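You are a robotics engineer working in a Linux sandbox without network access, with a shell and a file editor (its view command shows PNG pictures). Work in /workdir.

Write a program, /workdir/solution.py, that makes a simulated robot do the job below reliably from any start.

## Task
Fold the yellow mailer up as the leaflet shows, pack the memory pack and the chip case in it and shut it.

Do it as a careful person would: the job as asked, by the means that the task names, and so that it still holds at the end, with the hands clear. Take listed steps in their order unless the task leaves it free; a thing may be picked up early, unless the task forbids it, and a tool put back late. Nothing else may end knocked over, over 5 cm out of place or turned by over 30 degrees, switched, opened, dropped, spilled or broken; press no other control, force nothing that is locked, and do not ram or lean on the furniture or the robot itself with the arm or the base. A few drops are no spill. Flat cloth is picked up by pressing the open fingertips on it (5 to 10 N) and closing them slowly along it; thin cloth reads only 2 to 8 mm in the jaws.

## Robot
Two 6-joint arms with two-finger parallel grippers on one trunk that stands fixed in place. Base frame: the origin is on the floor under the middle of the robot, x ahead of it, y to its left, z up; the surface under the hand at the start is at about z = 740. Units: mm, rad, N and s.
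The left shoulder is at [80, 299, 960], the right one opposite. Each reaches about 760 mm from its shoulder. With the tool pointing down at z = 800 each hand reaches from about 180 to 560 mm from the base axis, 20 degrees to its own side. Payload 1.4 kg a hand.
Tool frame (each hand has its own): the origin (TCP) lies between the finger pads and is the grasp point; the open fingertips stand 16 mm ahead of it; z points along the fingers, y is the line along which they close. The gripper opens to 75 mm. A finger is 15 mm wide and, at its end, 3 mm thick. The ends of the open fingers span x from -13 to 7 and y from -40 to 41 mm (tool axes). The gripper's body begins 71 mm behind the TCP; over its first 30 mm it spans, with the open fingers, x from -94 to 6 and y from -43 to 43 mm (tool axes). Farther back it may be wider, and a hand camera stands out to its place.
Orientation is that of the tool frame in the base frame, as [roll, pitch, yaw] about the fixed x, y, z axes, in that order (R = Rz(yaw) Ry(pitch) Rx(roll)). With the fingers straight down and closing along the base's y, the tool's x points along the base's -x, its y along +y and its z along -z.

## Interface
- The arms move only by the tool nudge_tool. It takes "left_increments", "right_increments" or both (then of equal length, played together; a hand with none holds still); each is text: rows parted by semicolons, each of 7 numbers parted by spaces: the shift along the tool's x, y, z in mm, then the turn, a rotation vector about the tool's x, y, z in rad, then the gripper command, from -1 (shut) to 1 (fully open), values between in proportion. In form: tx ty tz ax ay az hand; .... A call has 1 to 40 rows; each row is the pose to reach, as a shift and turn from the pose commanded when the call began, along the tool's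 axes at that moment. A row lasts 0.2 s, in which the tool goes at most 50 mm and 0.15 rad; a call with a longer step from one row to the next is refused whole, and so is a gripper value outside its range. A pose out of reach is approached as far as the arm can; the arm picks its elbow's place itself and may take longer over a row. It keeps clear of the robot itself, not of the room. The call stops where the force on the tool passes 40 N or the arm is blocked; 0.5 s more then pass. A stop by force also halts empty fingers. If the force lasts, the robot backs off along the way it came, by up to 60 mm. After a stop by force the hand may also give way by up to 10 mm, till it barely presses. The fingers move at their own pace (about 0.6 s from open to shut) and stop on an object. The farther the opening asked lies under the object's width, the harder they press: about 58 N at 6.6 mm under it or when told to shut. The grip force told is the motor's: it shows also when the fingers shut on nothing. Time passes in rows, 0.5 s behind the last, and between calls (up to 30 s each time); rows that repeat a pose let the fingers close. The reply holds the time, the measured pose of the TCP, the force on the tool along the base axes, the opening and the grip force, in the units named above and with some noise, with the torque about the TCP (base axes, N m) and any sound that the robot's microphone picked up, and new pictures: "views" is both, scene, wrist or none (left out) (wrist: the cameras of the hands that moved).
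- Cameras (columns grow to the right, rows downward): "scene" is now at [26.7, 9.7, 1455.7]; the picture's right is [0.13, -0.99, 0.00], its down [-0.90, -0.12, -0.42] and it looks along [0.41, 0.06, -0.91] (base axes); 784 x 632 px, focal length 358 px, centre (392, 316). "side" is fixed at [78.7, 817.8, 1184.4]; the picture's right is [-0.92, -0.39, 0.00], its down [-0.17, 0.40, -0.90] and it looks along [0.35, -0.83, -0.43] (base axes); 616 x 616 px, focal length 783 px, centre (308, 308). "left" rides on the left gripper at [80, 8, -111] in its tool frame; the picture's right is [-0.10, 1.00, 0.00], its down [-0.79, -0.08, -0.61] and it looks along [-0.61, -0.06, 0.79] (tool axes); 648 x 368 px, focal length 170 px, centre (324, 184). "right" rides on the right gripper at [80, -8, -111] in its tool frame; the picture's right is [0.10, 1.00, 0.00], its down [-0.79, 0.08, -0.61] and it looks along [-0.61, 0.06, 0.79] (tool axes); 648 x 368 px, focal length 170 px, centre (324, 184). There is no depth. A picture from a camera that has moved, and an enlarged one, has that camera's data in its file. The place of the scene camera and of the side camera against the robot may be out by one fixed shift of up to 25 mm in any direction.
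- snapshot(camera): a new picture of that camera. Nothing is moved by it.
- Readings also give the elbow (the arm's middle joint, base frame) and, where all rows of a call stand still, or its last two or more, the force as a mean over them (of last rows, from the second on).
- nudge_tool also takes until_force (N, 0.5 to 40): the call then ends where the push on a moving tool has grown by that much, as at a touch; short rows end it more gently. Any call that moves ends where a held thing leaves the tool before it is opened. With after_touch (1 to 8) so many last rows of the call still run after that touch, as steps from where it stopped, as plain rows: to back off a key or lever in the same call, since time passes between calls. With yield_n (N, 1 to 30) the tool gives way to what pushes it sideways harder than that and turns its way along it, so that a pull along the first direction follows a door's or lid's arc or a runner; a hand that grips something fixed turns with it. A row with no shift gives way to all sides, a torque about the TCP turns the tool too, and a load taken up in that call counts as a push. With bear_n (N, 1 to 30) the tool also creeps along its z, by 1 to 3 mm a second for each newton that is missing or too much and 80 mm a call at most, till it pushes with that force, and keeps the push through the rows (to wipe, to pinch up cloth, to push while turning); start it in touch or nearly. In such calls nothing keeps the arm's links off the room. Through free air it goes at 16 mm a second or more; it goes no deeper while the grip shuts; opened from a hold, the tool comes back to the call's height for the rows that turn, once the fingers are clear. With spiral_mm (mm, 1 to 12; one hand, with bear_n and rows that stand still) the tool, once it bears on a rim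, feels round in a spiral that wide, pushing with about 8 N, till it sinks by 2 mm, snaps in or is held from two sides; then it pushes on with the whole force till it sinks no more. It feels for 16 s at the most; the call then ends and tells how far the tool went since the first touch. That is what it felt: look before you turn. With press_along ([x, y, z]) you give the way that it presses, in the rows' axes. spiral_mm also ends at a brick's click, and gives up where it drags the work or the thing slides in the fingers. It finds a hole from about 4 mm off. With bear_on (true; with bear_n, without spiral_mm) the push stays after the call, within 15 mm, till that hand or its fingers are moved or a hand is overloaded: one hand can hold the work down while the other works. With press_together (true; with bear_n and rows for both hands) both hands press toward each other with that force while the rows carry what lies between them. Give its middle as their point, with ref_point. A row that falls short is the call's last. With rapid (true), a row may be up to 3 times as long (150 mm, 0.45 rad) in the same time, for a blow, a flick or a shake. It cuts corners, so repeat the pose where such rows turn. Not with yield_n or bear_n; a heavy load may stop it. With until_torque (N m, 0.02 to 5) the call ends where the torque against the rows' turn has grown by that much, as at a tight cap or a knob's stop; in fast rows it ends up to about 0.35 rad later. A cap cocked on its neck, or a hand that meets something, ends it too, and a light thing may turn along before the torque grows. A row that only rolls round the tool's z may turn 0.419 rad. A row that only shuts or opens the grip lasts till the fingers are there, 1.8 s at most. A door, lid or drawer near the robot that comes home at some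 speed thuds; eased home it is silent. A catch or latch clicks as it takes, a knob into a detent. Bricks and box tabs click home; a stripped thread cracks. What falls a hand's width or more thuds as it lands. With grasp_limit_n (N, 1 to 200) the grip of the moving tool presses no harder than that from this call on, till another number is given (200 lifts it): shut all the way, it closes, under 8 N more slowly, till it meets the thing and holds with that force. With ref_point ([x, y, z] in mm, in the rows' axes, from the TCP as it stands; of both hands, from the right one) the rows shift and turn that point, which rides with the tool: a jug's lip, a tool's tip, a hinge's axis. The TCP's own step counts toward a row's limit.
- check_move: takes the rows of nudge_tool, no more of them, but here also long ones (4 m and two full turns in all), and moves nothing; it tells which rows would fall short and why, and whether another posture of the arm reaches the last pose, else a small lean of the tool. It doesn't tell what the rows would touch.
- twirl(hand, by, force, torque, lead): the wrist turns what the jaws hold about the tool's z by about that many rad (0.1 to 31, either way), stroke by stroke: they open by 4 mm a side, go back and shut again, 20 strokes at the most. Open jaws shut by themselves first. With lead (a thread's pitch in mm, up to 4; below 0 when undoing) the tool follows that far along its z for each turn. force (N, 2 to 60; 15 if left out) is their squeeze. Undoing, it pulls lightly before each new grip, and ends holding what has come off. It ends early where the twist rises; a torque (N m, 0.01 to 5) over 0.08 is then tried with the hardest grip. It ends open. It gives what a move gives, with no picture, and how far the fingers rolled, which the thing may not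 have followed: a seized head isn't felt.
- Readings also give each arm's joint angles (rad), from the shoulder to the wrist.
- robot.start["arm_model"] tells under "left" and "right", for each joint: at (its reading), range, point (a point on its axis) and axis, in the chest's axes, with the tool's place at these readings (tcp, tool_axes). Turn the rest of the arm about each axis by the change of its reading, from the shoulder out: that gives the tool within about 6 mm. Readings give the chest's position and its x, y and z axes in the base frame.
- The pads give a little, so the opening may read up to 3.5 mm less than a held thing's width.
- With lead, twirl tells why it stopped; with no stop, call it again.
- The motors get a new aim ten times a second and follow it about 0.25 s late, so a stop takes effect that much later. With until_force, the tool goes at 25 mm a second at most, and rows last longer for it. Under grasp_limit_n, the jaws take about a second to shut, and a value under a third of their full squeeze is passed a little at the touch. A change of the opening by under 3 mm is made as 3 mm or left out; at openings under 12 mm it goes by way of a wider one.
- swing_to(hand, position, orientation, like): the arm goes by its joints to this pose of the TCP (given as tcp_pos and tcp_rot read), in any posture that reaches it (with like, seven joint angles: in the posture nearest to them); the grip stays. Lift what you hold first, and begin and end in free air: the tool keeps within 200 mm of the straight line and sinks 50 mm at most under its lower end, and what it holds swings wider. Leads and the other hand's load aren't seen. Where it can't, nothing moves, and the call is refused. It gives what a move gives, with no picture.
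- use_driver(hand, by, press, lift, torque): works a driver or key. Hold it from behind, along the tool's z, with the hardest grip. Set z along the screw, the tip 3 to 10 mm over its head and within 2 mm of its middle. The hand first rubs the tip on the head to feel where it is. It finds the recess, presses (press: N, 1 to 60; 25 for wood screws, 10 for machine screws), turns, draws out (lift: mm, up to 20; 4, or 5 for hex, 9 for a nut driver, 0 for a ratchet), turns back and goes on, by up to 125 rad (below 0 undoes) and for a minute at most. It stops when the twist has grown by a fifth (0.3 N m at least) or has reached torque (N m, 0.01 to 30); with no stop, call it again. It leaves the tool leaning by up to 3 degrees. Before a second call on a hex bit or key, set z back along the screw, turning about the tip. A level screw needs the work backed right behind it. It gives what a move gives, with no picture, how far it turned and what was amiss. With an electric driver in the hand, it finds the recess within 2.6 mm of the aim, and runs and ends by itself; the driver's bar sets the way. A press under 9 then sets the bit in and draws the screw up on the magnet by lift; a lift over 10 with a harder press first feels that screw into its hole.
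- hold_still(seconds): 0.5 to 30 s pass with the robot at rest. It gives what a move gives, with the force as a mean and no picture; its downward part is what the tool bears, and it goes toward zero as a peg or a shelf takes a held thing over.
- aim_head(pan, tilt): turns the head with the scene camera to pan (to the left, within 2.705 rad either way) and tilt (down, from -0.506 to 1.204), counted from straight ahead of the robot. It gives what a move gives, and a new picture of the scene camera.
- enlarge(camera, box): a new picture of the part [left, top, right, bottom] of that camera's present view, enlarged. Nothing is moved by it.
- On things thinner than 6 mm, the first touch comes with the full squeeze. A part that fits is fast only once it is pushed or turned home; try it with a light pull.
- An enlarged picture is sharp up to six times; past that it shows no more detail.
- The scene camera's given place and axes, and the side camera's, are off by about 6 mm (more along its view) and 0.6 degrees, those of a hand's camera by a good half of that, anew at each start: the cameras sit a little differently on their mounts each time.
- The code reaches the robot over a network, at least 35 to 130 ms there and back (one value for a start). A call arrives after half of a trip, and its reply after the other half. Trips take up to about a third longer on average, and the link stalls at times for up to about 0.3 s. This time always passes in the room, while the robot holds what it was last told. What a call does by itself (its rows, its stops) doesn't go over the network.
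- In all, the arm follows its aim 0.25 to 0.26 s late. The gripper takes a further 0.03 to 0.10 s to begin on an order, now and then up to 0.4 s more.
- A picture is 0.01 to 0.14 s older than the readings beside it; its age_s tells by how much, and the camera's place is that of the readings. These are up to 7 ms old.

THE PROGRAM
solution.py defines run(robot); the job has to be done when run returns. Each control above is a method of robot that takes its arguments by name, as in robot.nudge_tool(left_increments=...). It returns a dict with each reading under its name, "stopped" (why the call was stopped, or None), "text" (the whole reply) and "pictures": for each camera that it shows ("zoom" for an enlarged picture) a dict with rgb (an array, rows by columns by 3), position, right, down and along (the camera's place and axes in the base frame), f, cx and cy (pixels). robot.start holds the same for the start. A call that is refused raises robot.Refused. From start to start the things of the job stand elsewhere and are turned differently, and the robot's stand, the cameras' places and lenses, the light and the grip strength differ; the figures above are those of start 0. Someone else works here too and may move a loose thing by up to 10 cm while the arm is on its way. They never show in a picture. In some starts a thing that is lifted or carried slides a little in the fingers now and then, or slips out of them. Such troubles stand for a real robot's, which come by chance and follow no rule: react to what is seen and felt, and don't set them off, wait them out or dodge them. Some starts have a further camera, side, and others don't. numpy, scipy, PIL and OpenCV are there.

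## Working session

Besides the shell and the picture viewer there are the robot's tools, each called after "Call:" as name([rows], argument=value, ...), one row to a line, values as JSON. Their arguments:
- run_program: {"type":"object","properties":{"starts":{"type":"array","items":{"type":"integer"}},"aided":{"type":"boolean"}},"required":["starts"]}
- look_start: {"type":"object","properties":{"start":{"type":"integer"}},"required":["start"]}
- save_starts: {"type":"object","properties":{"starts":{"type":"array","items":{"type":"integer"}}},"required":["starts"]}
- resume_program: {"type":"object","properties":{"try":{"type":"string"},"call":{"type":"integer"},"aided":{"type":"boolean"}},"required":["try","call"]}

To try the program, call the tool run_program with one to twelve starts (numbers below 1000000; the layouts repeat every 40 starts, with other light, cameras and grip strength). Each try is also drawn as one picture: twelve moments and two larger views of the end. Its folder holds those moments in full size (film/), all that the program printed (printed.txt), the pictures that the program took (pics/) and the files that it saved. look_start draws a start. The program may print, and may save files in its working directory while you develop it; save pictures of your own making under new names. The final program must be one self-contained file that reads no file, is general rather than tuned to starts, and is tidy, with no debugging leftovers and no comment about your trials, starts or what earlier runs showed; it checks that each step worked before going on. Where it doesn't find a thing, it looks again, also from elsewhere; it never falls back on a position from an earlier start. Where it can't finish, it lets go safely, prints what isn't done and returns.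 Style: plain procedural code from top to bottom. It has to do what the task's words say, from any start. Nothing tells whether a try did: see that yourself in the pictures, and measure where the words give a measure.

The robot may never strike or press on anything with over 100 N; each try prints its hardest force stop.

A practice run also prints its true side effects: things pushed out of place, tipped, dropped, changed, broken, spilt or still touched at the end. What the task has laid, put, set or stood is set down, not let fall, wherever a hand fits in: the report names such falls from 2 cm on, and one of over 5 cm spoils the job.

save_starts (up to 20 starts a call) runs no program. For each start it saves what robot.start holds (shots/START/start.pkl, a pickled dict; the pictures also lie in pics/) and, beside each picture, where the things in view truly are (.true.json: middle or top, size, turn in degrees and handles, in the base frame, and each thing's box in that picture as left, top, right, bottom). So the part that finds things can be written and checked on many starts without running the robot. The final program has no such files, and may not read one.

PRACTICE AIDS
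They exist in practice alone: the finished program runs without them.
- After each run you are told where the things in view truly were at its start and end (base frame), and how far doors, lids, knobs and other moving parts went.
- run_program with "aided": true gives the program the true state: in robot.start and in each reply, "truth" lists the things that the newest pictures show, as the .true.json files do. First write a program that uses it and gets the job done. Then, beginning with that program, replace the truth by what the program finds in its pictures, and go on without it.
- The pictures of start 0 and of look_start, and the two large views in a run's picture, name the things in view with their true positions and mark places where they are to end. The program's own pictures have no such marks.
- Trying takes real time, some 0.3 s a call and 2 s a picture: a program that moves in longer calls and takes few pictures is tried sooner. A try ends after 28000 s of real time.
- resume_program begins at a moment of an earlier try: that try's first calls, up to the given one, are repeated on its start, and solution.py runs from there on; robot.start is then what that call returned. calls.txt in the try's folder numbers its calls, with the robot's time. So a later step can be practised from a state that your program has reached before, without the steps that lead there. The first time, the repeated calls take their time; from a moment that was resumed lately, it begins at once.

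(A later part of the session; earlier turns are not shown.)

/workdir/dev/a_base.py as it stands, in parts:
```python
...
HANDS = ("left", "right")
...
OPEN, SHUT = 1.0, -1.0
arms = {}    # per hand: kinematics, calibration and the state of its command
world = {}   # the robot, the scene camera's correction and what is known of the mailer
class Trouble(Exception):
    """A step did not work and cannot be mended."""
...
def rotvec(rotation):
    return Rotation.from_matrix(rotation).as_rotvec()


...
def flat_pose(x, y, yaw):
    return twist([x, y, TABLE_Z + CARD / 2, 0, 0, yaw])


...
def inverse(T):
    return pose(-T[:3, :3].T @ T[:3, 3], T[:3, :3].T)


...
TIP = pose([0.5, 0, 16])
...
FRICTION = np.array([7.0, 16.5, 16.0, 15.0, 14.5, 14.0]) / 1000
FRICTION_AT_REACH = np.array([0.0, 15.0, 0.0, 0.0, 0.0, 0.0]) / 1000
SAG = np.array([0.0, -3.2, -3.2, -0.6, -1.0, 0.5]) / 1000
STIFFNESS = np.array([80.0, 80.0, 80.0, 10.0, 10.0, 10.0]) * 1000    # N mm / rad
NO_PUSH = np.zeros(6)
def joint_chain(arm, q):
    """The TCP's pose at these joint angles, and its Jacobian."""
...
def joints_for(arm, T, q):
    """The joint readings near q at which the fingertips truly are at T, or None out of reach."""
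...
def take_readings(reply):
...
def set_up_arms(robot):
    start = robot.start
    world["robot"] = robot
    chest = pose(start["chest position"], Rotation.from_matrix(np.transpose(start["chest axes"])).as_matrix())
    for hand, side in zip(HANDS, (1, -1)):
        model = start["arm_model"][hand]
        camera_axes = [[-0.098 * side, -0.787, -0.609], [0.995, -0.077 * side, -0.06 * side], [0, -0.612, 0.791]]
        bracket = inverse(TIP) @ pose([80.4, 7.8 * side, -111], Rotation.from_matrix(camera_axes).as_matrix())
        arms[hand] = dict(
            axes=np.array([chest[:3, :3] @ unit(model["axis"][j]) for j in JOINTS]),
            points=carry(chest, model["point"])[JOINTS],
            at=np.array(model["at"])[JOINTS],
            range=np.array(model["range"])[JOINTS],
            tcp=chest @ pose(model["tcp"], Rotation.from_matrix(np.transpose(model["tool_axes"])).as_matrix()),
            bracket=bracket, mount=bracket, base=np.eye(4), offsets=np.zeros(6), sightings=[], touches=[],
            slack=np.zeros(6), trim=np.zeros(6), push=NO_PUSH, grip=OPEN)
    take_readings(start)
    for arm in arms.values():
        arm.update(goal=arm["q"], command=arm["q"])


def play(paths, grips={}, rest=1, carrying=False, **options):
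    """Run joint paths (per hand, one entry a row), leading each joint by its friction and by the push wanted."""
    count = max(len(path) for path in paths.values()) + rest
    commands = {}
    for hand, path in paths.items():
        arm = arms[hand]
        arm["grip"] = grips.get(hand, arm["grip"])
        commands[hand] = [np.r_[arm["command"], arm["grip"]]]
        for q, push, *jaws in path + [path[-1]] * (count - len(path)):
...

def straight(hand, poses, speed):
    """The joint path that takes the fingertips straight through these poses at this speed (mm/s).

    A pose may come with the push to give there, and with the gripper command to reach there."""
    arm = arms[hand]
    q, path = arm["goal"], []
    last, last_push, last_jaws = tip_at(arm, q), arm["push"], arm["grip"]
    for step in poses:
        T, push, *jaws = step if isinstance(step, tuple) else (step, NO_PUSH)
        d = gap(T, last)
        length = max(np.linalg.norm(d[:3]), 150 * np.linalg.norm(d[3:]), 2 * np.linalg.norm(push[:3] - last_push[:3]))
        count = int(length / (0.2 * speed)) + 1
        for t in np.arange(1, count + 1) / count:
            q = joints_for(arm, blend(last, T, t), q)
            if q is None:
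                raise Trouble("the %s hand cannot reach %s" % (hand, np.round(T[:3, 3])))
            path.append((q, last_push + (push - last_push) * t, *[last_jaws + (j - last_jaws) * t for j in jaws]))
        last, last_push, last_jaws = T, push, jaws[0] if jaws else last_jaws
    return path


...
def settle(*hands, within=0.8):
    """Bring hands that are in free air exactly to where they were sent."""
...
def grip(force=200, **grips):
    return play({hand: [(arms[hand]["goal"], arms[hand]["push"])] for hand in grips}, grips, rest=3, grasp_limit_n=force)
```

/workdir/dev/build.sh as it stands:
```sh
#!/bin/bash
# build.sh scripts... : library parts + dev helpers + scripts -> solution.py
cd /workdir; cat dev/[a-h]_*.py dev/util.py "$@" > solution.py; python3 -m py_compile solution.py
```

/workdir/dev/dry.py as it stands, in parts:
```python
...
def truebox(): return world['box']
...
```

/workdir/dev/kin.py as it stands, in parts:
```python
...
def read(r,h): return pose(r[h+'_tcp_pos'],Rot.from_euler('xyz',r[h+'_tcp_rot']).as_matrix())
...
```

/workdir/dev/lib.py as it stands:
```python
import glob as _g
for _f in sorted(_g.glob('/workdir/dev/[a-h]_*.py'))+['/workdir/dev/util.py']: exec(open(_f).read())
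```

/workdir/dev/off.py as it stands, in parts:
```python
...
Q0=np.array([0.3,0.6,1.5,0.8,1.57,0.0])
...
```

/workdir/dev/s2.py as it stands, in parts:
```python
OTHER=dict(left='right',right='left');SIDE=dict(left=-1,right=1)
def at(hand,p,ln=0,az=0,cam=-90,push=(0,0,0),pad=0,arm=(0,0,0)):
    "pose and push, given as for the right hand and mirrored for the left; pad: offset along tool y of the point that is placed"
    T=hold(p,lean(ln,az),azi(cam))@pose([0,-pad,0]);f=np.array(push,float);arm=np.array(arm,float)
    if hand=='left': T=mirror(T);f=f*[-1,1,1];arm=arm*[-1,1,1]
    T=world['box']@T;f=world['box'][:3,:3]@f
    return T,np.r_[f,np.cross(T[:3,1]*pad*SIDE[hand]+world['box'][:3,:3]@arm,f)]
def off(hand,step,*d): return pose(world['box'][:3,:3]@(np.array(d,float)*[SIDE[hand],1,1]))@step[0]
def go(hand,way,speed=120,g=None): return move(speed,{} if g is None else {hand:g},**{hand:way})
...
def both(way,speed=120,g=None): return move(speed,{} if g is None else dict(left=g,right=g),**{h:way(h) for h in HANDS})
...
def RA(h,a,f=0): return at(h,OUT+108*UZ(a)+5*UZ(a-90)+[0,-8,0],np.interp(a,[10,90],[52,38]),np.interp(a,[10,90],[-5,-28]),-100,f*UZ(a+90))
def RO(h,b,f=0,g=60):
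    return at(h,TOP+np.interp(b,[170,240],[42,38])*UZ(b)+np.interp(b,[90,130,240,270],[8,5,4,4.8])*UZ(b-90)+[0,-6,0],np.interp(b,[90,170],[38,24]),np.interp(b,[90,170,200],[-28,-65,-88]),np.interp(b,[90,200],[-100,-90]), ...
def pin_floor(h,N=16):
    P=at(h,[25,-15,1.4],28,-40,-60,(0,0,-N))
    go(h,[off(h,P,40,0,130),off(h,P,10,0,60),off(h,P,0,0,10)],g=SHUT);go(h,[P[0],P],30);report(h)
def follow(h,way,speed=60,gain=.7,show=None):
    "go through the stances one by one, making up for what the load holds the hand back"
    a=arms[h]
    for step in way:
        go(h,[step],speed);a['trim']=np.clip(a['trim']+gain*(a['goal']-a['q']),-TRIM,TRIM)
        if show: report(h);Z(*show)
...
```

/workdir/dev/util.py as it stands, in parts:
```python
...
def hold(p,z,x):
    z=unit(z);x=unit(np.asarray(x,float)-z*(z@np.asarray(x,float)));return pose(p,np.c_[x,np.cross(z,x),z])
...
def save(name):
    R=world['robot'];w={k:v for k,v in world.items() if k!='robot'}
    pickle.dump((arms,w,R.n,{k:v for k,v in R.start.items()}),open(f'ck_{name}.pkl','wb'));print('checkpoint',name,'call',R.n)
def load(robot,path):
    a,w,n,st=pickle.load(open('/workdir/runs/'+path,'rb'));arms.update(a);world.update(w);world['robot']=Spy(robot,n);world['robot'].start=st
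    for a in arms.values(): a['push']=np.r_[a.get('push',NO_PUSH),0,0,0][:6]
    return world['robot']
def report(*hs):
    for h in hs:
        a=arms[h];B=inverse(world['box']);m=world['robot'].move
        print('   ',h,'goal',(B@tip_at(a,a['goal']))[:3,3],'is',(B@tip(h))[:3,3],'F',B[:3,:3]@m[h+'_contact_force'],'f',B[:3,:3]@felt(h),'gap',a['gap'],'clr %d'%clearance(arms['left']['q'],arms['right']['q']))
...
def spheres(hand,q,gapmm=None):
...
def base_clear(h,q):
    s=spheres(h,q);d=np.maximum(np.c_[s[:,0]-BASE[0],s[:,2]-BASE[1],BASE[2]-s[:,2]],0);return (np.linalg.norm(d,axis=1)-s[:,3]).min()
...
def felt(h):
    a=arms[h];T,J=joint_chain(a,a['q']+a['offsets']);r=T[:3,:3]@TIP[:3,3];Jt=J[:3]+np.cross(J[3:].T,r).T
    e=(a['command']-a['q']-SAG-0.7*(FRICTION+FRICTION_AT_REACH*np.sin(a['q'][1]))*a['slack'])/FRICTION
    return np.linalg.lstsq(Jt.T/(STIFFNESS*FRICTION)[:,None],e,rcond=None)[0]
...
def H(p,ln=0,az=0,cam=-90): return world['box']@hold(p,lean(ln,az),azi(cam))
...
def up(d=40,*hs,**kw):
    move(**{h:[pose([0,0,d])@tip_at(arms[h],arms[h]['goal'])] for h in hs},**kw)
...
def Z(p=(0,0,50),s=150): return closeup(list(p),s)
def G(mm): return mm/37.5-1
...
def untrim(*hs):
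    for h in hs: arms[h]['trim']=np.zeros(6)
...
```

```bash
cd /workdir
cat > /tmp/t.py <<'E'
exec(open('/workdir/dev/off.py').read())
for f in('s1','s2','s3'): exec(compile(open('/workdir/dev/%s.py'%f).read(),f,'exec'))
print(np.degrees(arms['right']['range']))
def TK(phi,t,rho=30,u=60,tilt=15):
    psi=np.radians(phi+t);ph=np.radians(phi)
    r=np.array([0,-np.sin(psi),np.cos(psi)]);p=np.array([u,51.5,59.1])+99.8*np.array([0,-np.sin(ph),np.cos(ph)])+rho*r
    a=np.radians(tilt);z=np.array([-np.cos(a),0,0])+np.sin(a)*r
    return world['box']@hold(p,z,r)
for x,y,yaw in((380,0,-90),(380,0,-105),(380,0,-120),(400,-40,-120),(400,-40,-135),(420,-60,-150)):
  for tilt in(0,15):
    world['box']=flat_pose(x,y,np.radians(yaw));print(x,y,yaw,tilt)
    q=None
    for phi,t in((0,0),(0,45),(5,90),(30,105),(55,112),(66,108)):
        T=TK(phi,t,tilt=tilt);qq=None
        for q0 in ([] if q is None else [q])+[Q0]+[np.array([.3,.6,1.5,a,b,c]) for a in(-1,0,1) for b in(.5,2.6) for c in(-1.5,0,1.5)]:
            qq=joints_for(arms['right'],T,q0)
            if qq is not None: break
        q=qq;print('   ',phi,t,None if q is None else (np.degrees(q).round(),int(base_clear('right',q)),int(spheres('right',q)[:,2].min()-740)))
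E
python3 /tmp/t.py
```

```text
[[-148.  173.]
 [ -88.  118.]
 [   2.  175.]
 [ -88.   88.]
 [   2.  178.]
 [-118.  118.]]
380 0 -90 0
    0 0 None
    0 45 None
    5 90 (array([  9.,  50., 122., -83.,   9.,  90.]), 149, 124)
    30 105 None
    55 112 None
    66 108 None
380 0 -90 15
    0 0 None
    0 45 None
    5 90 None
    30 105 (array([ 12.,  38., 106.,  33.,  11., -38.]), 157, 90)
    55 112 (array([ 14.,  29., 134., -15.,  18., -38.]), 157, 38)
    66 108 (array([ 15.,  31., 139., -29.,  20., -39.]), 145, 19)
380 0 -105 0
    0 0 None
    0 45 None
    5 90 None
    30 105 None
    55 112 None
    66 108 None
380 0 -105 15
    0 0 None
    0 45 None
    5 90 (array([  9.,  45., 127., -74.,   9.,  82.]), 135, 126)
    30 105 (array([ 13.,  28., 139., -44.,  21.,  19.]), 105, 88)
    55 112 (array([ 19.,  28., 152., -62.,  34.,  -6.]), 109, 37)
    66 108 (array([ 21.,  33., 155., -72.,  38., -11.]), 85, 18)
380 0 -120 0
    0 0 None
    0 45 None
    5 90 None
    30 105 None
    55 112 None
    66 108 None
380 0 -120 15
    0 0 None
    0 45 None
    5 90 None
    30 105 (array([ 18.,  27., 154., -73.,  39.,  36.]), 59, 88)
    55 112 (array([ 30.,  30., 162., -83.,  58.,   7.]), 66, 36)
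    66 108 None
400 -40 -120 0
    0 0 None
    0 45 None
    5 90 None
    30 105 None
    55 112 None
    66 108 None
400 -40 -120 15
    0 0 None
    0 45 None
    5 90 None
    30 105 (array([  9.,  26., 151., -65.,  31.,  31.]), 79, 88)
    55 112 (array([ 19.,  29., 161., -79.,  47.,   3.]), 81, 36)
    66 108 None
400 -40 -135 0
    0 0 None
    0 45 None
    5 90 None
    30 105 None
    55 112 None
    66 108 None
400 -40 -135 15
    0 0 None
    0 45 None
    5 90 None
    30 105 (array([ 18.,  27., 162., -85.,  53.,  41.]), 43, 87)
    55 112 None
    66 108 None
420 -60 -150 0
    0 0 None
    0 45 None
    5 90 None
    30 105 None
    55 112 None
    66 108 None
420 -60 -150 15
    0 0 None
    0 45 None
    5 90 None
    30 105 None
    55 112 None
    66 108 None
```

```bash
cd /workdir; cat > /tmp/t.py <<'E'
exec(open('/workdir/dev/off.py').read())
for f in('s1','s2','s3'): exec(compile(open('/workdir/dev/%s.py'%f).read(),f,'exec'))
a=arms['right'];a['range'][5]=[-9,9]
def ok(T):
    for q0 in [Q0,np.array([.3,.6,2.2,-.8,1.,0])]:
        q=joints_for(a,T,q0)
        if q is not None and q[2]>.45 and base_clear('right',q)>20: return q
for bx in(380,430,480):
  world['box']=flat_pose(bx,0,-np.pi/2)
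  for p in([0,40,185],[0,0,160],[110,55,114],[0,-40,90]):
    out=[]
    for az in(90,45,20,0,-20,-45,-70,-90,-120,-150,180):
        L=[l for l in range(0,125,5) if ok(H(p,l,az,az+1 if 0<l<85 else az+90)) is not None]
        out.append('%d:%s'%(az,'%d-%d'%(L[0],L[-1]) if L else '-'))
    print(bx,p,' '.join(out))
E
time python3 /tmp/t.py
```

```text
380 [0, 40, 185] 90:0-0 45:0-0 20:0-80 0:0-90 -20:0-85 -45:10-85 -70:10-90 -90:10-90 -120:15-85 -150:- 180:-
380 [0, 0, 160] 90:0-10 45:0-30 20:0-85 0:0-85 -20:0-80 -45:0-80 -70:0-85 -90:0-90 -120:5-80 -150:5-20 180:0-10
380 [110, 55, 114] 90:0-15 45:0-30 20:0-65 0:0-85 -20:0-80 -45:0-80 -70:0-80 -90:0-80 -120:0-90 -150:0-60 180:0-25
380 [0, -40, 90] 90:0-25 45:0-60 20:0-85 0:0-80 -20:0-75 -45:0-75 -70:0-80 -90:0-80 -120:0-75 -150:0-40 180:0-20
430 [0, 40, 185] 90:- 45:- 20:50-70 0:25-90 -20:20-90 -45:20-85 -70:20-90 -90:20-95 -120:30-85 -150:- 180:-
430 [0, 0, 160] 90:0-5 45:0-0 20:0-80 0:0-85 -20:0-85 -45:0-80 -70:10-85 -90:10-90 -120:10-85 -150:- 180:-
430 [110, 55, 114] 90:0-10 45:0-15 20:0-50 0:0-85 -20:0-85 -45:0-80 -70:0-80 -90:0-85 -120:0-90 -150:5-55 180:5-15
430 [0, -40, 90] 90:0-15 45:0-45 20:0-85 0:0-80 -20:0-80 -45:0-75 -70:0-80 -90:0-80 -120:0-80 -150:0-35 180:0-20
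480 [0, 40, 185] 90:- 45:- 20:- 0:40-90 -20:30-90 -45:30-90 -70:30-95 -90:30-95 -120:50-95 -150:- 180:-
480 [0, 0, 160] 90:- 45:0-0 20:0-70 0:25-90 -20:20-85 -45:20-85 -70:20-90 -90:20-95 -120:30-85 -150:- 180:-
480 [110, 55, 114] 90:0-5 45:0-0 20:0-0 0:0-85 -20:0-85 -45:0-80 -70:15-80 -90:15-85 -120:15-90 -150:35-40 180:-
480 [0, -40, 90] 90:0-10 45:0-25 20:0-85 0:0-85 -20:0-80 -45:0-80 -70:0-80 -90:0-85 -120:5-85 -150:5-25 180:5-10
real	0m48.874s
user	0m48.992s
sys	0m0.064s
```

```bash
cd /workdir; sed -i "s/        world\[\"heard\"\] = world.get(\"heard\", \"\") + str(reply.get(\"sound\", \"\"))/        world[\"clicks\"] = world.get(\"clicks\", 0) + len(re.findall(r\"heard:.*click\", reply[\"text\"]))/" dev/a_base.py; grep -n clicks dev/a_base.py
cat >> dev/s3.py <<'E'
def roll(h):
    C=[70*SIDE[h],0,40]
    go(h,[off(h,RA(h,6),45,0,30),off(h,RA(h,6),35,0,6)],g=SHUT)
    go(h,[RA(h,a,1.5*(a>15)) for a in(8,20,35,50,65,80)],60);report(h);Z()
    follow(h,[RO(h,*x) for x in((100,42,2,0),(120,42,3,12),(140,40,3,30),(160,34,4,48),(180,28,5,50),(200,28,5,48,1),(220,32,4,44,2))]);report(h,OTHER[h]);Z(C,80);untrim(h)
    go(h,[SE(h,0,16)+(G(40),)],50);report(h);Z(C,80)
def SE(h,f,z): return at(h,[87.4,-6,z],22,-90,-90,(0,0,-f))
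def seat(h):
    C=[70*SIDE[h],0,40];n=world.get('clicks',0)
    for i in range(3):
        grip(**{h:G(10)});report(h);Z(C,80)
        go(h,[SE(h,2,6)],20);report(h);Z(C,80)
        if world.get('clicks',0)>n: break
        go(h,[SE(h,0,18)],40)
    go(h,[SE(h,0,14)],40);grip(**{h:G(35)});up(90,h);Z()
def leave_pin(h):
    P=at(h,[25,-15,1.4],28,-40,-60);go(h,[P[0],off(h,P,5,0,30),off(h,P,15,0,80),off(h,P,200,0,130)])
E
cat > dev/x2.py <<'E'
def run(robot):
    robot=load(robot,'064_start3/ck_k.pkl')
    seat('left');leave_pin('right');world['box']=truebox();save('l')
    pin_floor('left',12);roll('right');save('m');seat('right');leave_pin('left');world['box']=truebox();save('n');Z()
E
dev/build.sh dev/s1.py dev/s2.py dev/s3.py dev/x2.py
```

```text
203:        world["clicks"] = world.get("clicks", 0) + len(re.findall(r"heard:.*click", reply["text"]))
```

Call:
resume_program(try="064_start3", call=229, aided=true)

```text
start 3: the program ran to its end; ended at 459 s after 63 calls; force stops 0; side effects: none; picture: runs/068_start3/film.png
truly, at the start (base frame, mm): yellow mailer middle [456.0, -36.0, 741.0], turned -83.0 degrees; memory pack middle [476.0, 263.0, 748.0], turned 97.0 degrees; yellow mailer inside top [460.0, -35.0, 743.0], turned -83.0 degrees; chip case middle [499.0, -374.0, 748.0], turned 36.0 degrees; yellow mailer left inner wall middle [434.0, 148.0, 741.0], turned to -0.0 degrees (shut 90.0, open 0.0); yellow mailer right inner wall middle [479.0, -220.0, 741.0], turned to -0.0 degrees (shut 90.0, open 0.0)
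truly, at the end (base frame, mm): yellow mailer middle [384.0, 1.0, 741.0], turned -86.0 degrees; memory pack middle [472.0, 275.0, 748.0], turned 95.0 degrees; yellow mailer inside top [388.0, 1.0, 743.0], turned -86.0 degrees; chip case middle [499.0, -374.0, 748.0], turned 36.0 degrees; yellow mailer right lid wing middle [456.0, -95.0, 850.0], turned to 1.0 degrees (shut 90.0, open 0.0); yellow mailer tuck flap middle [460.0, 6.0, 925.0], turned to 0.0 degrees (shut 90.0, open 0.0); yellow mailer lid middle [450.0, 5.0, 849.0], turned to 1.1 degrees (shut 90.0, open 0.0); yellow mailer right back ear middle [422.0, -84.0, 773.0], turned to 90.2 degrees (shut 90.0, open 0.0); yellow mailer right front ear middle [356.0, -88.0, 772.0], turned to 88.8 degrees (shut 90.0, open 0.0); yellow mailer left lid wing middle [444.0, 106.0, 850.0], turned to -1.1 degrees (shut 90.0, open 0.0); yellow mailer back wall middle [440.0, 5.0, 771.0], turned to 81.7 degrees (shut 90.0, open 0.0); yellow mailer left wall top middle [378.0, 89.0, 801.0], turned to 76.8 degrees (shut 90.0, open 0.0); yellow mailer front wall middle [328.0, -2.0, 770.0], turned to 82.1 degrees (shut 90.0, open 0.0); yellow mailer right outer wall middle [391.0, -119.0, 744.0], turned to 5.5 degrees (shut 90.0, open 0.0); yellow mailer right wall top middle [393.0, -151.0, 748.0], turned to 8.8 degrees (shut 90.0, open 0.0); yellow mailer left outer wall middle [378.0, 92.0, 771.0], turned to 89.6 degrees (shut 90.0, open 0.0)
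truly, parts that move: yellow mailer left inner wall turns from 90 (shut) to 0 (open) degrees: -0 at the start, -0 to 109.4 on the way, 102.3 at the end; yellow mailer right inner wall turns from 90 (shut) to 0 (open) degrees: -0 at the start, -0 to 1.1 on the way, 1.1 at the end; yellow mailer left outer wall turns from 90 (shut) to 0 (open) degrees: 89.4 at the start, 89.4 to 89.9 on the way, 89.6 at the end; yellow mailer left front ear turns from 90 (shut) to 0 (open) degrees: 90.1 at the start, 89.4 to 90.1 on the way, 89.4 at the end; yellow mailer left wall top turns from 90 (shut) to 0 (open) degrees: 85.1 at the start, 69.4 to 85.1 on the way, 76.8 at the end; yellow mailer left back ear turns from 90 (shut) to 0 (open) degrees: 89.4 at the start, 89.4 to 89.6 on the way, 89.6 at the end; yellow mailer front wall turns from 90 (shut) to 0 (open) degrees: 82.9 at the start, 82.1 to 82.9 on the way, 82.1 at the end; yellow mailer right front ear turns from 90 (shut) to 0 (open) degrees: 88.9 at the start, 88.8 to 88.9 on the way, 88.8 at the end
all 254
    left goal [-25.  -15.    1.4] is [-28.6 -16.6   2.2] F [-2.2  0.4 18.7] f [  1.8   1.  -16.1] gap 0.0 clr 220
    right goal [114.5  -8.  105.5] is [ 94.5  13.9 155.8] F [ 1.5  5.7 -1.4] f [ -3.5  -0.1 -14.5] gap 0.0 clr 99
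  Z259 bw=82.6 fw=82.1 lbe=89.4 lfe=89.4 liw=102.3 low=89.6 lwt=76.8 lid=2 rbe=90.3 rfe=88.9 rlw=1
    right goal [82.3 -6.  41.3] is [91.1 -4.2 49.3] F [ 1.2 -1.1  2.5] f [  1.6   1.9 -15.6] gap 43.9 clr 54
    left goal [-25.  -15.    1.4] is [-28.2 -16.4   2.2] F [-2.  0. 20.] f [  1.6   0.8 -15.7] gap 0.0 clr 54
  Z267 bw=82.6 fw=82.1 lbe=89.4 lfe=89.4 liw=102.3 low=89.6 lwt=76.8 rbe=90.3 rfe=88.9 rlw=1 row=5.5 rwt=8.9
    right goal [87.4 -6.  16. ] is [61.3 28.1 63.8] F [ 3.5 -6.6  0.9] f [ -1.4   5.5 -19.6] gap 40.9 clr 36
  Z269 bw=81.9 fw=82.1 lbe=89.4 lfe=89.4 liw=102.3 low=89.6 lwt=76.8 lid=-0.5 rbe=90.3 rfe=88.9 rlw=1 row=5.5
checkpoint m call 269
    right goal [87.4 -6.  16. ] is [59.7 29.9 64.6] F [ 2.4 -5.2  1.4] f [ -1.2   5.3 -19.4] gap 9.7 clr 45
  Z271 bw=81.7 fw=82.1 lbe=89.4 lfe=89.4 liw=102.3 low=89.6 lwt=76.8 lid=-1.1 rbe=90.3 rfe=88.9 rlw=1 row=5.5
    right goal [87.4 -6.   6. ] is [59.8 27.4 52.2] F [-0.1  1.2  5.1] f [ -1.7   6.2 -22.3] gap 9.7 clr 40
  Z273 bw=81.6 fw=82.1 lbe=89.5 lfe=89.4 liw=102.3 low=89.6 lwt=76.8 lid=-1.9 rbe=90.3 rfe=88.9 rlw=1 row=5.5
    right goal [87.4 -6.  18. ] is [58.8 31.4 71.4] F [-0.2 -1.  -3.4] f [ -0.8   4.6 -18. ] gap 9.7 clr 48
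  Z276 bw=81.6 fw=82.1 lbe=89.6 lfe=89.4 liw=102.3 low=89.6 lwt=76.8 lid=-0.4 rbe=90.3 rfe=88.8 rlw=1 row=5.5
    right goal [87.4 -6.   6. ] is [59.8 27.3 51.8] F [-0.2 -0.1  4.4] f [ -1.5   5.9 -22.1] gap 9.7 clr 40
  Z278 bw=81.5 fw=82.1 lbe=89.6 lfe=89.4 liw=102.3 low=89.6 lwt=76.8 lid=-1.6 rbe=90.3 rfe=88.8 rlw=1 row=5.5
    right goal [87.4 -6.  18. ] is [59.1 30.8 69.7] F [-0.4 -2.  -4.1] f [ -0.7   4.4 -17.3] gap 9.7 clr 48
  Z281 bw=81.5 fw=82.1 lbe=89.6 lfe=89.4 liw=102.3 low=89.6 lwt=76.8 lid=-0.4 rbe=90.2 rfe=88.8 rlw=1 row=5.5
    right goal [87.4 -6.   6. ] is [60.  26.7 50.9] F [ 0.5 -0.5  3.8] f [ -1.5   5.9 -21.8] gap 9.7 clr 39
  Z283 bw=81.5 fw=82.1 lbe=89.6 lfe=89.4 liw=102.3 low=89.6 lwt=76.8 lid=-1.7 rbe=90.2 rfe=88.8 rlw=1 row=5.5
  Z288 bw=81.6 fw=82.1 lbe=89.6 lfe=89.4 liw=102.3 low=89.6 lwt=76.8 lid=1.1 rbe=90.2 rfe=88.8 rlw=1
  box [383.6   1.2 741.4] -86.5 tilt 0 moved [0.9 0.3] 0.3 res 0.5
checkpoint n call 291
  Z292 bw=81.7 fw=82.1 llw=-1.1 low=89.6 lwt=76.8 lid=1.1 rbe=90.2 rfe=88.8 rlw=1 row=5.5 rwt=8.8
```

```bash
cd /workdir; python3 - <<'E'
s=open('dev/a_base.py').read()
a=s.index('def play(');b=s.index('def straight(')
new='''def commanded_step(hand, start, end):
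    return inverse(joint_chain(arms[hand], start[:6])[0]) @ joint_chain(arms[hand], end[:6])[0]


def in_short_steps(rows):
    """These rows (per hand, six joint angles and the gripper command), with more put between where steps are long."""
    last, short = {hand: arms[hand]["command"] for hand in rows[0]}, []
    for row in rows:
        steps = [commanded_step(hand, last[hand], row[hand]) for hand in row]
        parts = int(max(max(np.linalg.norm(T[:3, 3]) / 46, np.linalg.norm(rotvec(T[:3, :3])) / 0.14) for T in steps)) + 1
        short += [{hand: last[hand] + (row[hand] - last[hand]) * (k + 1) / parts for hand in row} for k in range(parts)]
        last = row
    return short


def send(rows, carrying, options):
    """Send rows to the robot in as few calls as it takes."""
    while rows:
        rows = in_short_steps(rows)
        texts, taken = {hand: [] for hand in rows[0]}, 0
        for row in rows[:40]:
            moves = {hand: commanded_step(hand, arms[hand]["command"], row[hand]) for hand in row}
            if any(np.linalg.norm(rotvec(T[:3, :3])) > 2.4 for T in moves.values()):
                break
            for hand, T in moves.items():
                texts[hand].append(" ".join("%.5f" % x for x in (*T[:3, 3], *rotvec(T[:3, :3]), row[hand][6])))
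            taken += 1
        reply = take_readings(world["robot"].nudge_tool(
            **{hand + "_increments": ";".join(text) for hand, text in texts.items()}, **options))
        world["clicks"] += len(re.findall(r"heard:.*click", reply["text"]))
        if reply["stopped"] or "out of reach" in reply["text"]:
            # A stop sets the command of both arms back to where they are.
            standing = {hand: arm["command"] for hand, arm in arms.items()}
            lost = re.search(r"row (\\d+).*held thing left", reply["text"])
            row = rows[int(lost[1]) - 1 if lost else 0]
            for hand, arm in arms.items():
                arm["command"] = np.r_[arm["q"], row.get(hand, standing[hand])[6]]
            if carrying or not lost:
                for arm in arms.values():
                    arm.update(goal=arm["q"], slack=np.zeros(6), trim=np.zeros(6), push=NO_PUSH)
                raise Trouble("the arms were stopped: %s" % reply["stopped"])
            rows = [{**standing, **row} for row in rows[min(int(lost[1]), len(rows) - 1):]]
        else:
            for hand, command in rows[taken - 1].items():
                arms[hand]["command"] = command
            rows = rows[taken:]
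    return reply


def play(paths, grips={}, rest=1, carrying=False, **options):
    """Run joint paths (per hand, one entry a row), leading each joint by its friction and by the push wanted."""
    rows = [{} for _ in range(max(len(path) for path in paths.values()) + rest)]
    for hand, path in paths.items():
        arm = arms[hand]
        arm["grip"] = grips.get(hand, arm["grip"])
        for row, (q, push, *jaws) in zip(rows, path + [path[-1]] * len(rows)):
            arm["slack"] = np.clip(arm["slack"] + (q - arm["goal"]) / 0.002, -1, 1)
            arm.update(goal=q, push=push, grip=jaws[0] if jaws else arm["grip"])
            T, jacobian = joint_chain(arm, q + arm["offsets"])
            torque = jacobian.T @ np.r_[push[:3], push[3:] + np.cross(T[:3, :3] @ TIP[:3, 3], push[:3])]
            friction = (FRICTION + FRICTION_AT_REACH * np.sin(q[1])) * arm["slack"]
            row[hand] = np.r_[q + SAG + arm["trim"] + friction + torque / STIFFNESS, arm["grip"]]
    return send(rows, carrying, options)


'''
s=s[:a]+new+s[b:]
s=s.replace('arm.update(goal=arm["q"], command=arm["q"])','arm.update(goal=arm["q"], command=np.r_[arm["q"], OPEN])').replace('world["robot"] = robot\n','world.update(robot=robot, clicks=0)\n')
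open('dev/a_base.py','w').write(s)
s=open('dev/util.py').read()
s=s.replace("    for a in arms.values(): a['push']=np.r_[a.get('push',NO_PUSH),0,0,0][:6]\n","    world.setdefault('clicks',0)\n    for a in arms.values(): a['push']=np.r_[a.get('push',NO_PUSH),0,0,0][:6];a['command']=np.r_[a['command'][:6],a['grip']]\n").replace("e=(a['command']-a['q']","e=(a['command'][:6]-a['q']")
open('dev/util.py','w').write(s)
E
dev/build.sh dev/s1.py dev/s2.py dev/s3.py dev/x2.py; head -12 runs/068_start3/printed.txt | cut -c1-200
```

```text
   call 230 ['stopped in row 2 (left hand): the held thing left the tool; the commanded pose is now the measured one']
   call 231 ['stopped in row 1 (left hand): the held thing left the tool; the commanded pose is now the measured one']
    left goal [-87.4  -6.   16. ] is [-88.   -4.3  16.7] F [-4.2 -5.4  3.4] f [ 0.3  0.4 -1.3] gap 10.3 clr 44
  Z233 bw=83.1 fw=82.1 lbe=89.5 lfe=89.5 liw=108.9 llw=-1.1 low=89.8 lwt=69.5 rbe=90.3 rfe=88.9 row=5.8 rwt=8.9
    left goal [-87.4  -6.    6. ] is [-88.8  -3.9   8.9] F [0.8 0.2 7.2] f [ 0.7  0.8 -5.6] gap 10.4 clr 45
  Z235 bw=83.1 fw=82.1 lbe=89.5 lfe=89.5 liw=109.2 llw=-1.1 low=89.8 lwt=69.5 rbe=90.3 rfe=88.9 row=5.7 rwt=8.9
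    left goal [-87.4  -6.   18. ] is [-89.   -5.3  13.6] F [-1.   0.9 -7. ] f [-0.5 -1.6  5.2] gap 10.4 clr 45
  Z238 bw=83.1 fw=82.1 lbe=89.5 lfe=89.5 liw=109.4 llw=-1.1 low=89.8 lwt=69.4 rbe=90.3 rfe=88.9 row=5.7 rwt=8.9
   call 239 ['stopped in row 4 (left hand): the held thing left the tool; the commanded pose is now the measured one']
    left goal [-87.4  -6.    6. ] is [-92.5  -9.8   3.1] F [-0.2  0.2  5.3] f [ 0.4  0.4 -3. ] gap 9.9 clr 47
  Z241 bw=83.1 fw=82.1 lbe=89.4 lfe=89.5 liw=101.7 llw=-1.1 low=89.6 lwt=78.3 rbe=90.3 rfe=88.9 row=5.7 rwt=8.9
    left goal [-87.4  -6.   18. ] is [-92.2 -10.1  14.7] F [-0.5 -0.7 -5.8] f [-0.  -0.5  3.4] gap 10.1 clr 46
```

Call:
resume_program(try="064_start3", call=229, aided=true)

```text
start 3: the program ran to its end; ended at 460 s after 63 calls; force stops 0; side effects: none; picture: runs/069_start3/film.png
truly, at the start (base frame, mm): yellow mailer middle [456.0, -36.0, 741.0], turned -83.0 degrees; memory pack middle [476.0, 263.0, 748.0], turned 97.0 degrees; yellow mailer inside top [460.0, -35.0, 743.0], turned -83.0 degrees; chip case middle [499.0, -374.0, 748.0], turned 36.0 degrees; yellow mailer left inner wall middle [434.0, 148.0, 741.0], turned to -0.0 degrees (shut 90.0, open 0.0); yellow mailer right inner wall middle [479.0, -220.0, 741.0], turned to -0.0 degrees (shut 90.0, open 0.0)
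truly, at the end (base frame, mm): yellow mailer middle [384.0, 0.0, 741.0], turned -88.0 degrees; memory pack middle [472.0, 275.0, 748.0], turned 95.0 degrees; yellow mailer inside top [388.0, 0.0, 743.0], turned -88.0 degrees; chip case middle [499.0, -374.0, 748.0], turned 36.0 degrees; yellow mailer right wall top middle [387.0, -88.0, 801.0], turned to 77.5 degrees (shut 90.0, open 0.0); yellow mailer right lid wing middle [449.0, -99.0, 850.0], turned to 1.0 degrees (shut 90.0, open 0.0); yellow mailer right inner wall middle [387.0, -84.0, 773.0], turned to 101.6 degrees (shut 90.0, open 0.0); yellow mailer right front ear middle [355.0, -89.0, 772.0], turned to 89.4 degrees (shut 90.0, open 0.0); yellow mailer right outer wall middle [387.0, -91.0, 771.0], turned to 89.6 degrees (shut 90.0, open 0.0); yellow mailer right back ear middle [420.0, -87.0, 772.0], turned to 89.4 degrees (shut 90.0, open 0.0); yellow mailer lid middle [446.0, 2.0, 850.0], turned to 2.8 degrees (shut 90.0, open 0.0); yellow mailer front wall middle [329.0, -2.0, 770.0], turned to 83.0 degrees (shut 90.0, open 0.0); yellow mailer tuck flap middle [451.0, 2.0, 925.0], turned to 0.0 degrees (shut 90.0, open 0.0); yellow mailer back wall middle [439.0, 2.0, 771.0], turned to 83.0 degrees (shut 90.0, open 0.0); yellow mailer left lid wing middle [443.0, 103.0, 850.0], turned to -1.1 degrees (shut 90.0, open 0.0); yellow mailer left wall top middle [380.0, 88.0, 801.0], turned to 75.8 degrees (shut 90.0, open 0.0)
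truly, parts that move: yellow mailer left inner wall turns from 90 (shut) to 0 (open) degrees: -0 at the start, -0 to 108.9 on the way, 103.3 at the end; yellow mailer right inner wall turns from 90 (shut) to 0 (open) degrees: -0 at the start, -0 to 108.4 on the way, 101.6 at the end; yellow mailer left outer wall turns from 90 (shut) to 0 (open) degrees: 89.4 at the start, 89.4 to 89.9 on the way, 89.6 at the end; yellow mailer left front ear turns from 90 (shut) to 0 (open) degrees: 90.1 at the start, 89.4 to 90.1 on the way, 89.4 at the end; yellow mailer left wall top turns from 90 (shut) to 0 (open) degrees: 85.1 at the start, 69.4 to 85.1 on the way, 75.8 at the end; yellow mailer left back ear turns from 90 (shut) to 0 (open) degrees: 89.4 at the start, 89.4 to 89.5 on the way, 89.4 at the end; yellow mailer front wall turns from 90 (shut) to 0 (open) degrees: 82.9 at the start, 82 to 83.1 on the way, 83 at the end; yellow mailer right front ear turns from 90 (shut) to 0 (open) degrees: 88.9 at the start, 88.9 to 92.3 on the way, 89.4 at the end
4
checkpoint l call 254
    left goal [-25.  -15.    1.4] is [-28.8 -16.2   2.1] F [-1.7  1.8 19. ] f [  1.7   0.9 -16.1] gap 0.0 clr 218
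    right goal [114.5  -8.  105.5] is [110.3 -10.1 107.2] F [ 0.7  6.1 -1.3] f [-0.1  0.3  1.1] gap 0.0 clr 114
  Z259 bw=83.1 fw=82.1 lbe=89.4 lfe=89.4 liw=103.3 low=89.6 lwt=75.7 rfe=88.9 riw=6.7 rlw=1 row=70.6 rwt=16.8
    right goal [82.3 -6.  41.3] is [ 96.5 -13.1  30.6] F [-1.4  1.2  3. ] f [ 2.  -0.8 -0.7] gap 44.5 clr 49
    left goal [-25.  -15.    1.4] is [-28.4 -15.9   2.2] F [-1.4  0.9 18.4] f [  1.4   0.6 -15.5] gap 0.0 clr 49
  Z267 bw=83.1 fw=83.1 lfe=89.4 liw=103.3 low=89.6 lwt=75.8 rbe=89.2 rfe=89.2 riw=78.2 rlw=1 row=88.8 rwt=84.9
    right goal [87.4 -6.  16. ] is [84.  -8.  16.2] F [ 2.2 -6.1  2.5] f [ 0.2  1.  -1.8] gap 41.6 clr 42
  Z269 bw=83.1 fw=83.1 lfe=89.4 liw=103.3 low=89.6 lwt=75.8 rbe=89.2 rfe=89.2 riw=72.8 rlw=1 row=88.5 rwt=83.6
checkpoint m call 269
    right goal [87.4 -6.  16. ] is [87.7 -6.8 15.3] F [ 2.3 -5.   2.5] f [-0.2  0.8 -1. ] gap 9.3 clr 45
  Z271 bw=83.1 fw=83 lfe=89.4 liw=103.3 low=89.6 lwt=75.8 rbe=89.5 rfe=89.5 riw=108.4 rlw=1 row=89.9 rwt=71.6
    right goal [87.4 -6.   6. ] is [88.2 -6.6  4.4] F [-1.6  0.2  5.5] f [-0.   0.2 -2.9] gap 9.5 clr 45
  Z273 bw=83 fw=83 lfe=89.4 liw=103.3 low=89.6 lwt=75.8 rbe=89.4 rfe=89.4 riw=100.7 rlw=1 row=89.6 rwt=79.7
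    right goal [87.4 -6.  18. ] is [87.4 -8.  13.1] F [-1.4  1.3 -6.8] f [ 0.8 -1.1  5.2] gap 9.5 clr 45
  Z276 bw=83 fw=83 lfe=89.4 liw=103.3 low=89.6 lwt=75.8 rbe=89.4 rfe=89.4 riw=103.4 rlw=1 row=89.7 rwt=76.8
    right goal [87.4 -6.   6. ] is [88.  -8.1  4.5] F [-0.3  0.2  5.2] f [ 0.1  0.5 -3.2] gap 9.5 clr 45
  Z278 bw=83 fw=83 lfe=89.4 liw=103.3 low=89.6 lwt=75.8 rbe=89.4 rfe=89.4 riw=101 rlw=1 row=89.6 rwt=79.4
    right goal [87.4 -6.  18. ] is [87.4 -9.2 14.2] F [ 1.  -0.8 -6.7] f [ 0.7 -0.5  4.1] gap 9.5 clr 45
  Z281 bw=83 fw=83 lfe=89.4 liw=103.3 low=89.6 lwt=75.8 rbe=89.4 rfe=89.4 riw=103.2 rlw=1 row=89.7 rwt=77
    right goal [87.4 -6.   6. ] is [88.7 -8.4  4.3] F [-1.2  0.1  5.6] f [ 0.   0.5 -3.1] gap 9.7 clr 46
  Z283 bw=83 fw=83 lfe=89.4 liw=103.3 low=89.6 lwt=75.8 rbe=89.4 rfe=89.4 riw=100.4 rlw=1 row=89.6 rwt=80
  Z288 bw=83 fw=83 lbe=89.4 lfe=89.4 liw=103.3 low=89.6 lwt=75.8 rfe=89.4 riw=101.6 rlw=1 row=89.6 rwt=77.5
  box [383.7  -0.1 741.4] -87.9 tilt 0 moved [0.4 0.4] 0.2 res 0.3
checkpoint n call 291
  Z292 bw=83 fw=83 llw=-1.1 lwt=75.8 lid=2.8 rbe=89.4 rfe=89.4 riw=101.6 rlw=1 row=89.6 rwt=77.5
```

```bash
cd /workdir; grep -n "call " runs/069_start3/printed.txt | cut -c1-150; grep -c heard runs/068_start3/printed.txt; cat > dev/x2.py <<'E'
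def run(robot):
    robot=load(robot,'069_start3/ck_n.pkl');C=[-80,0,40]
    P=lambda h,f=0:at(h,[86,0,61],8,0,-8,(0,0,-f))
    both(lambda h:[off(h,P(h),60,0,50),off(h,P(h),0,0,25),off(h,P(h),0,0,8)],g=SHUT);settle(*HANDS);report(*HANDS)
    for f in(3,8,15,22):
        both(lambda h:[P(h,f)],30);report(*HANDS);Z(C,60)
    both(lambda h:[P(h),off(h,P(h),0,0,20),off(h,P(h),150,0,80)],60);Z(C,60);save('o')
E
dev/build.sh dev/s1.py dev/s2.py dev/s3.py dev/x2.py
```

```text
1:   call 230 ['stopped in row 4 (left hand): the held thing left the tool; the commanded pose is now the measured one']
2:   call 231 ['stopped in row 1 (left hand): the held thing left the tool; the commanded pose is now the measured one']
7:   call 236 ['stopped in row 3 (left hand): the held thing left the tool; the commanded pose is now the measured one']
18:checkpoint l call 254
27:checkpoint m call 269
42:checkpoint n call 291
0
```

Call:
resume_program(try="069_start3", call=291, aided=true)

```text
start 3: the program crashed; ended at 465 s after 1 calls; force stops 0; side effects: none; picture: runs/070_start3/film.png
truly, at the start (base frame, mm): yellow mailer middle [456.0, -36.0, 741.0], turned -83.0 degrees; memory pack middle [476.0, 263.0, 748.0], turned 97.0 degrees; yellow mailer inside top [460.0, -35.0, 743.0], turned -83.0 degrees; chip case middle [499.0, -374.0, 748.0], turned 36.0 degrees; yellow mailer left inner wall middle [434.0, 148.0, 741.0], turned to -0.0 degrees (shut 90.0, open 0.0); yellow mailer right inner wall middle [479.0, -220.0, 741.0], turned to -0.0 degrees (shut 90.0, open 0.0)
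truly, at the end (base frame, mm): yellow mailer middle [384.0, 0.0, 741.0], turned -88.0 degrees; memory pack middle [472.0, 275.0, 748.0], turned 95.0 degrees; yellow mailer inside top [388.0, 0.0, 743.0], turned -88.0 degrees; chip case middle [499.0, -374.0, 748.0], turned 36.0 degrees; yellow mailer left wall top middle [380.0, 88.0, 801.0], turned to 75.8 degrees (shut 90.0, open 0.0); yellow mailer right wall top middle [387.0, -88.0, 801.0], turned to 77.5 degrees (shut 90.0, open 0.0); yellow mailer left inner wall middle [381.0, 84.0, 773.0], turned to 103.3 degrees (shut 90.0, open 0.0); yellow mailer left outer wall middle [380.0, 91.0, 771.0], turned to 89.6 degrees (shut 90.0, open 0.0); yellow mailer right lid wing middle [449.0, -99.0, 850.0], turned to 1.0 degrees (shut 90.0, open 0.0); yellow mailer left front ear middle [348.0, 86.0, 772.0], turned to 89.4 degrees (shut 90.0, open 0.0); yellow mailer left lid wing middle [443.0, 103.0, 850.0], turned to -1.1 degrees (shut 90.0, open 0.0); yellow mailer right inner wall middle [387.0, -84.0, 773.0], turned to 101.6 degrees (shut 90.0, open 0.0); yellow mailer right outer wall middle [387.0, -91.0, 771.0], turned to 89.6 degrees (shut 90.0, open 0.0); yellow mailer right front ear middle [355.0, -89.0, 772.0], turned to 89.4 degrees (shut 90.0, open 0.0); yellow mailer right back ear middle [420.0, -87.0, 772.0], turned to 89.4 degrees (shut 90.0, open 0.0); yellow mailer lid middle [446.0, 2.0, 850.0], turned to 2.8 degrees (shut 90.0, open 0.0)
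truly, parts that move: yellow mailer left inner wall turns from 90 (shut) to 0 (open) degrees: -0 at the start, -0 to 108.9 on the way, 103.3 at the end; yellow mailer right inner wall turns from 90 (shut) to 0 (open) degrees: -0 at the start, -0 to 108.4 on the way, 101.6 at the end; yellow mailer left outer wall turns from 90 (shut) to 0 (open) degrees: 89.4 at the start, 89.4 to 89.9 on the way, 89.6 at the end; yellow mailer left front ear turns from 90 (shut) to 0 (open) degrees: 90.1 at the start, 89.4 to 90.1 on the way, 89.4 at the end; yellow mailer left wall top turns from 90 (shut) to 0 (open) degrees: 85.1 at the start, 69.4 to 85.1 on the way, 75.8 at the end; yellow mailer front wall turns from 90 (shut) to 0 (open) degrees: 82.9 at the start, 82 to 83.1 on the way, 83 at the end; yellow mailer right front ear turns from 90 (shut) to 0 (open) degrees: 88.9 at the start, 88.9 to 92.3 on the way, 89.4 at the end; yellow mailer right back ear turns from 90 (shut) to 0 (open) degrees: 90.3 at the start, 89.2 to 92.8 on the way, 89.4 at the end
   call 292 ['right hand out of reach, approached as far as the arm can: row 23 (row 23: the arm would meet the other arm; short by 8.0 mm and 0.0 rad)']
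Traceback (most recent call last):
  File "solution.py", line 857, in run
    both(lambda h:[off(h,P(h),60,0,50),off(h,P(h),0,0,25),off(h,P(h),0,0,8)],g=SHUT);settle(*HANDS);report(*HANDS)
    ~~~~^^^^^^^^^^^^^^^^^^^^^^^^^^^^^^^^^^^^^^^^^^^^^^^^^^^^^^^^^^^^^^^^^^^^^^^^^^^^
  File "solution.py", line 740, in both
    def both(way,speed=120,g=None): return move(speed,{} if g is None else dict(left=g,right=g),**{h:way(h) for h in HANDS})
                                           ~~~~^^^^^^^^^^^^^^^^^^^^^^^^^^^^^^^^^^^^^^^^^^^^^^^^^^^^^^^^^^^^^^^^^^^^^^^^^^^^^
  File "solution.py", line 256, in move
    return play({hand: straight(hand, way, speed) for hand, way in poses.items()}, grips)
  File "solution.py", line 230, in play
    return send(rows, carrying, options)
  File "solution.py", line 208, in send
    raise Trouble("the arms were stopped: %s" % reply["stopped"])
<run_path>.Trouble: the arms were stopped: None
```

```bash
cd /workdir; cat > dev/x2.py <<'E'
def run(robot):
    robot=load(robot,'069_start3/ck_n.pkl');C=[-80,0,40]
    P=lambda h,f=0:at(h,[85,-5,61],0,0,-8,(0,0,-f))
    for h in HANDS:
        go(h,[off(h,P(h),60,0,50),off(h,P(h),0,0,25),off(h,P(h),0,0,8)],g=SHUT);settle(h);report(h)
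        for f in(3,8,15,22):
            go(h,[P(h,f)],30);report(h);Z(C,60)
        go(h,[P(h),off(h,P(h),0,0,20),off(h,P(h),150,0,80)],60);Z(C,60)
    save('o')
E
dev/build.sh dev/s1.py dev/s2.py dev/s3.py dev/x2.py
```

```text
(no output)
```

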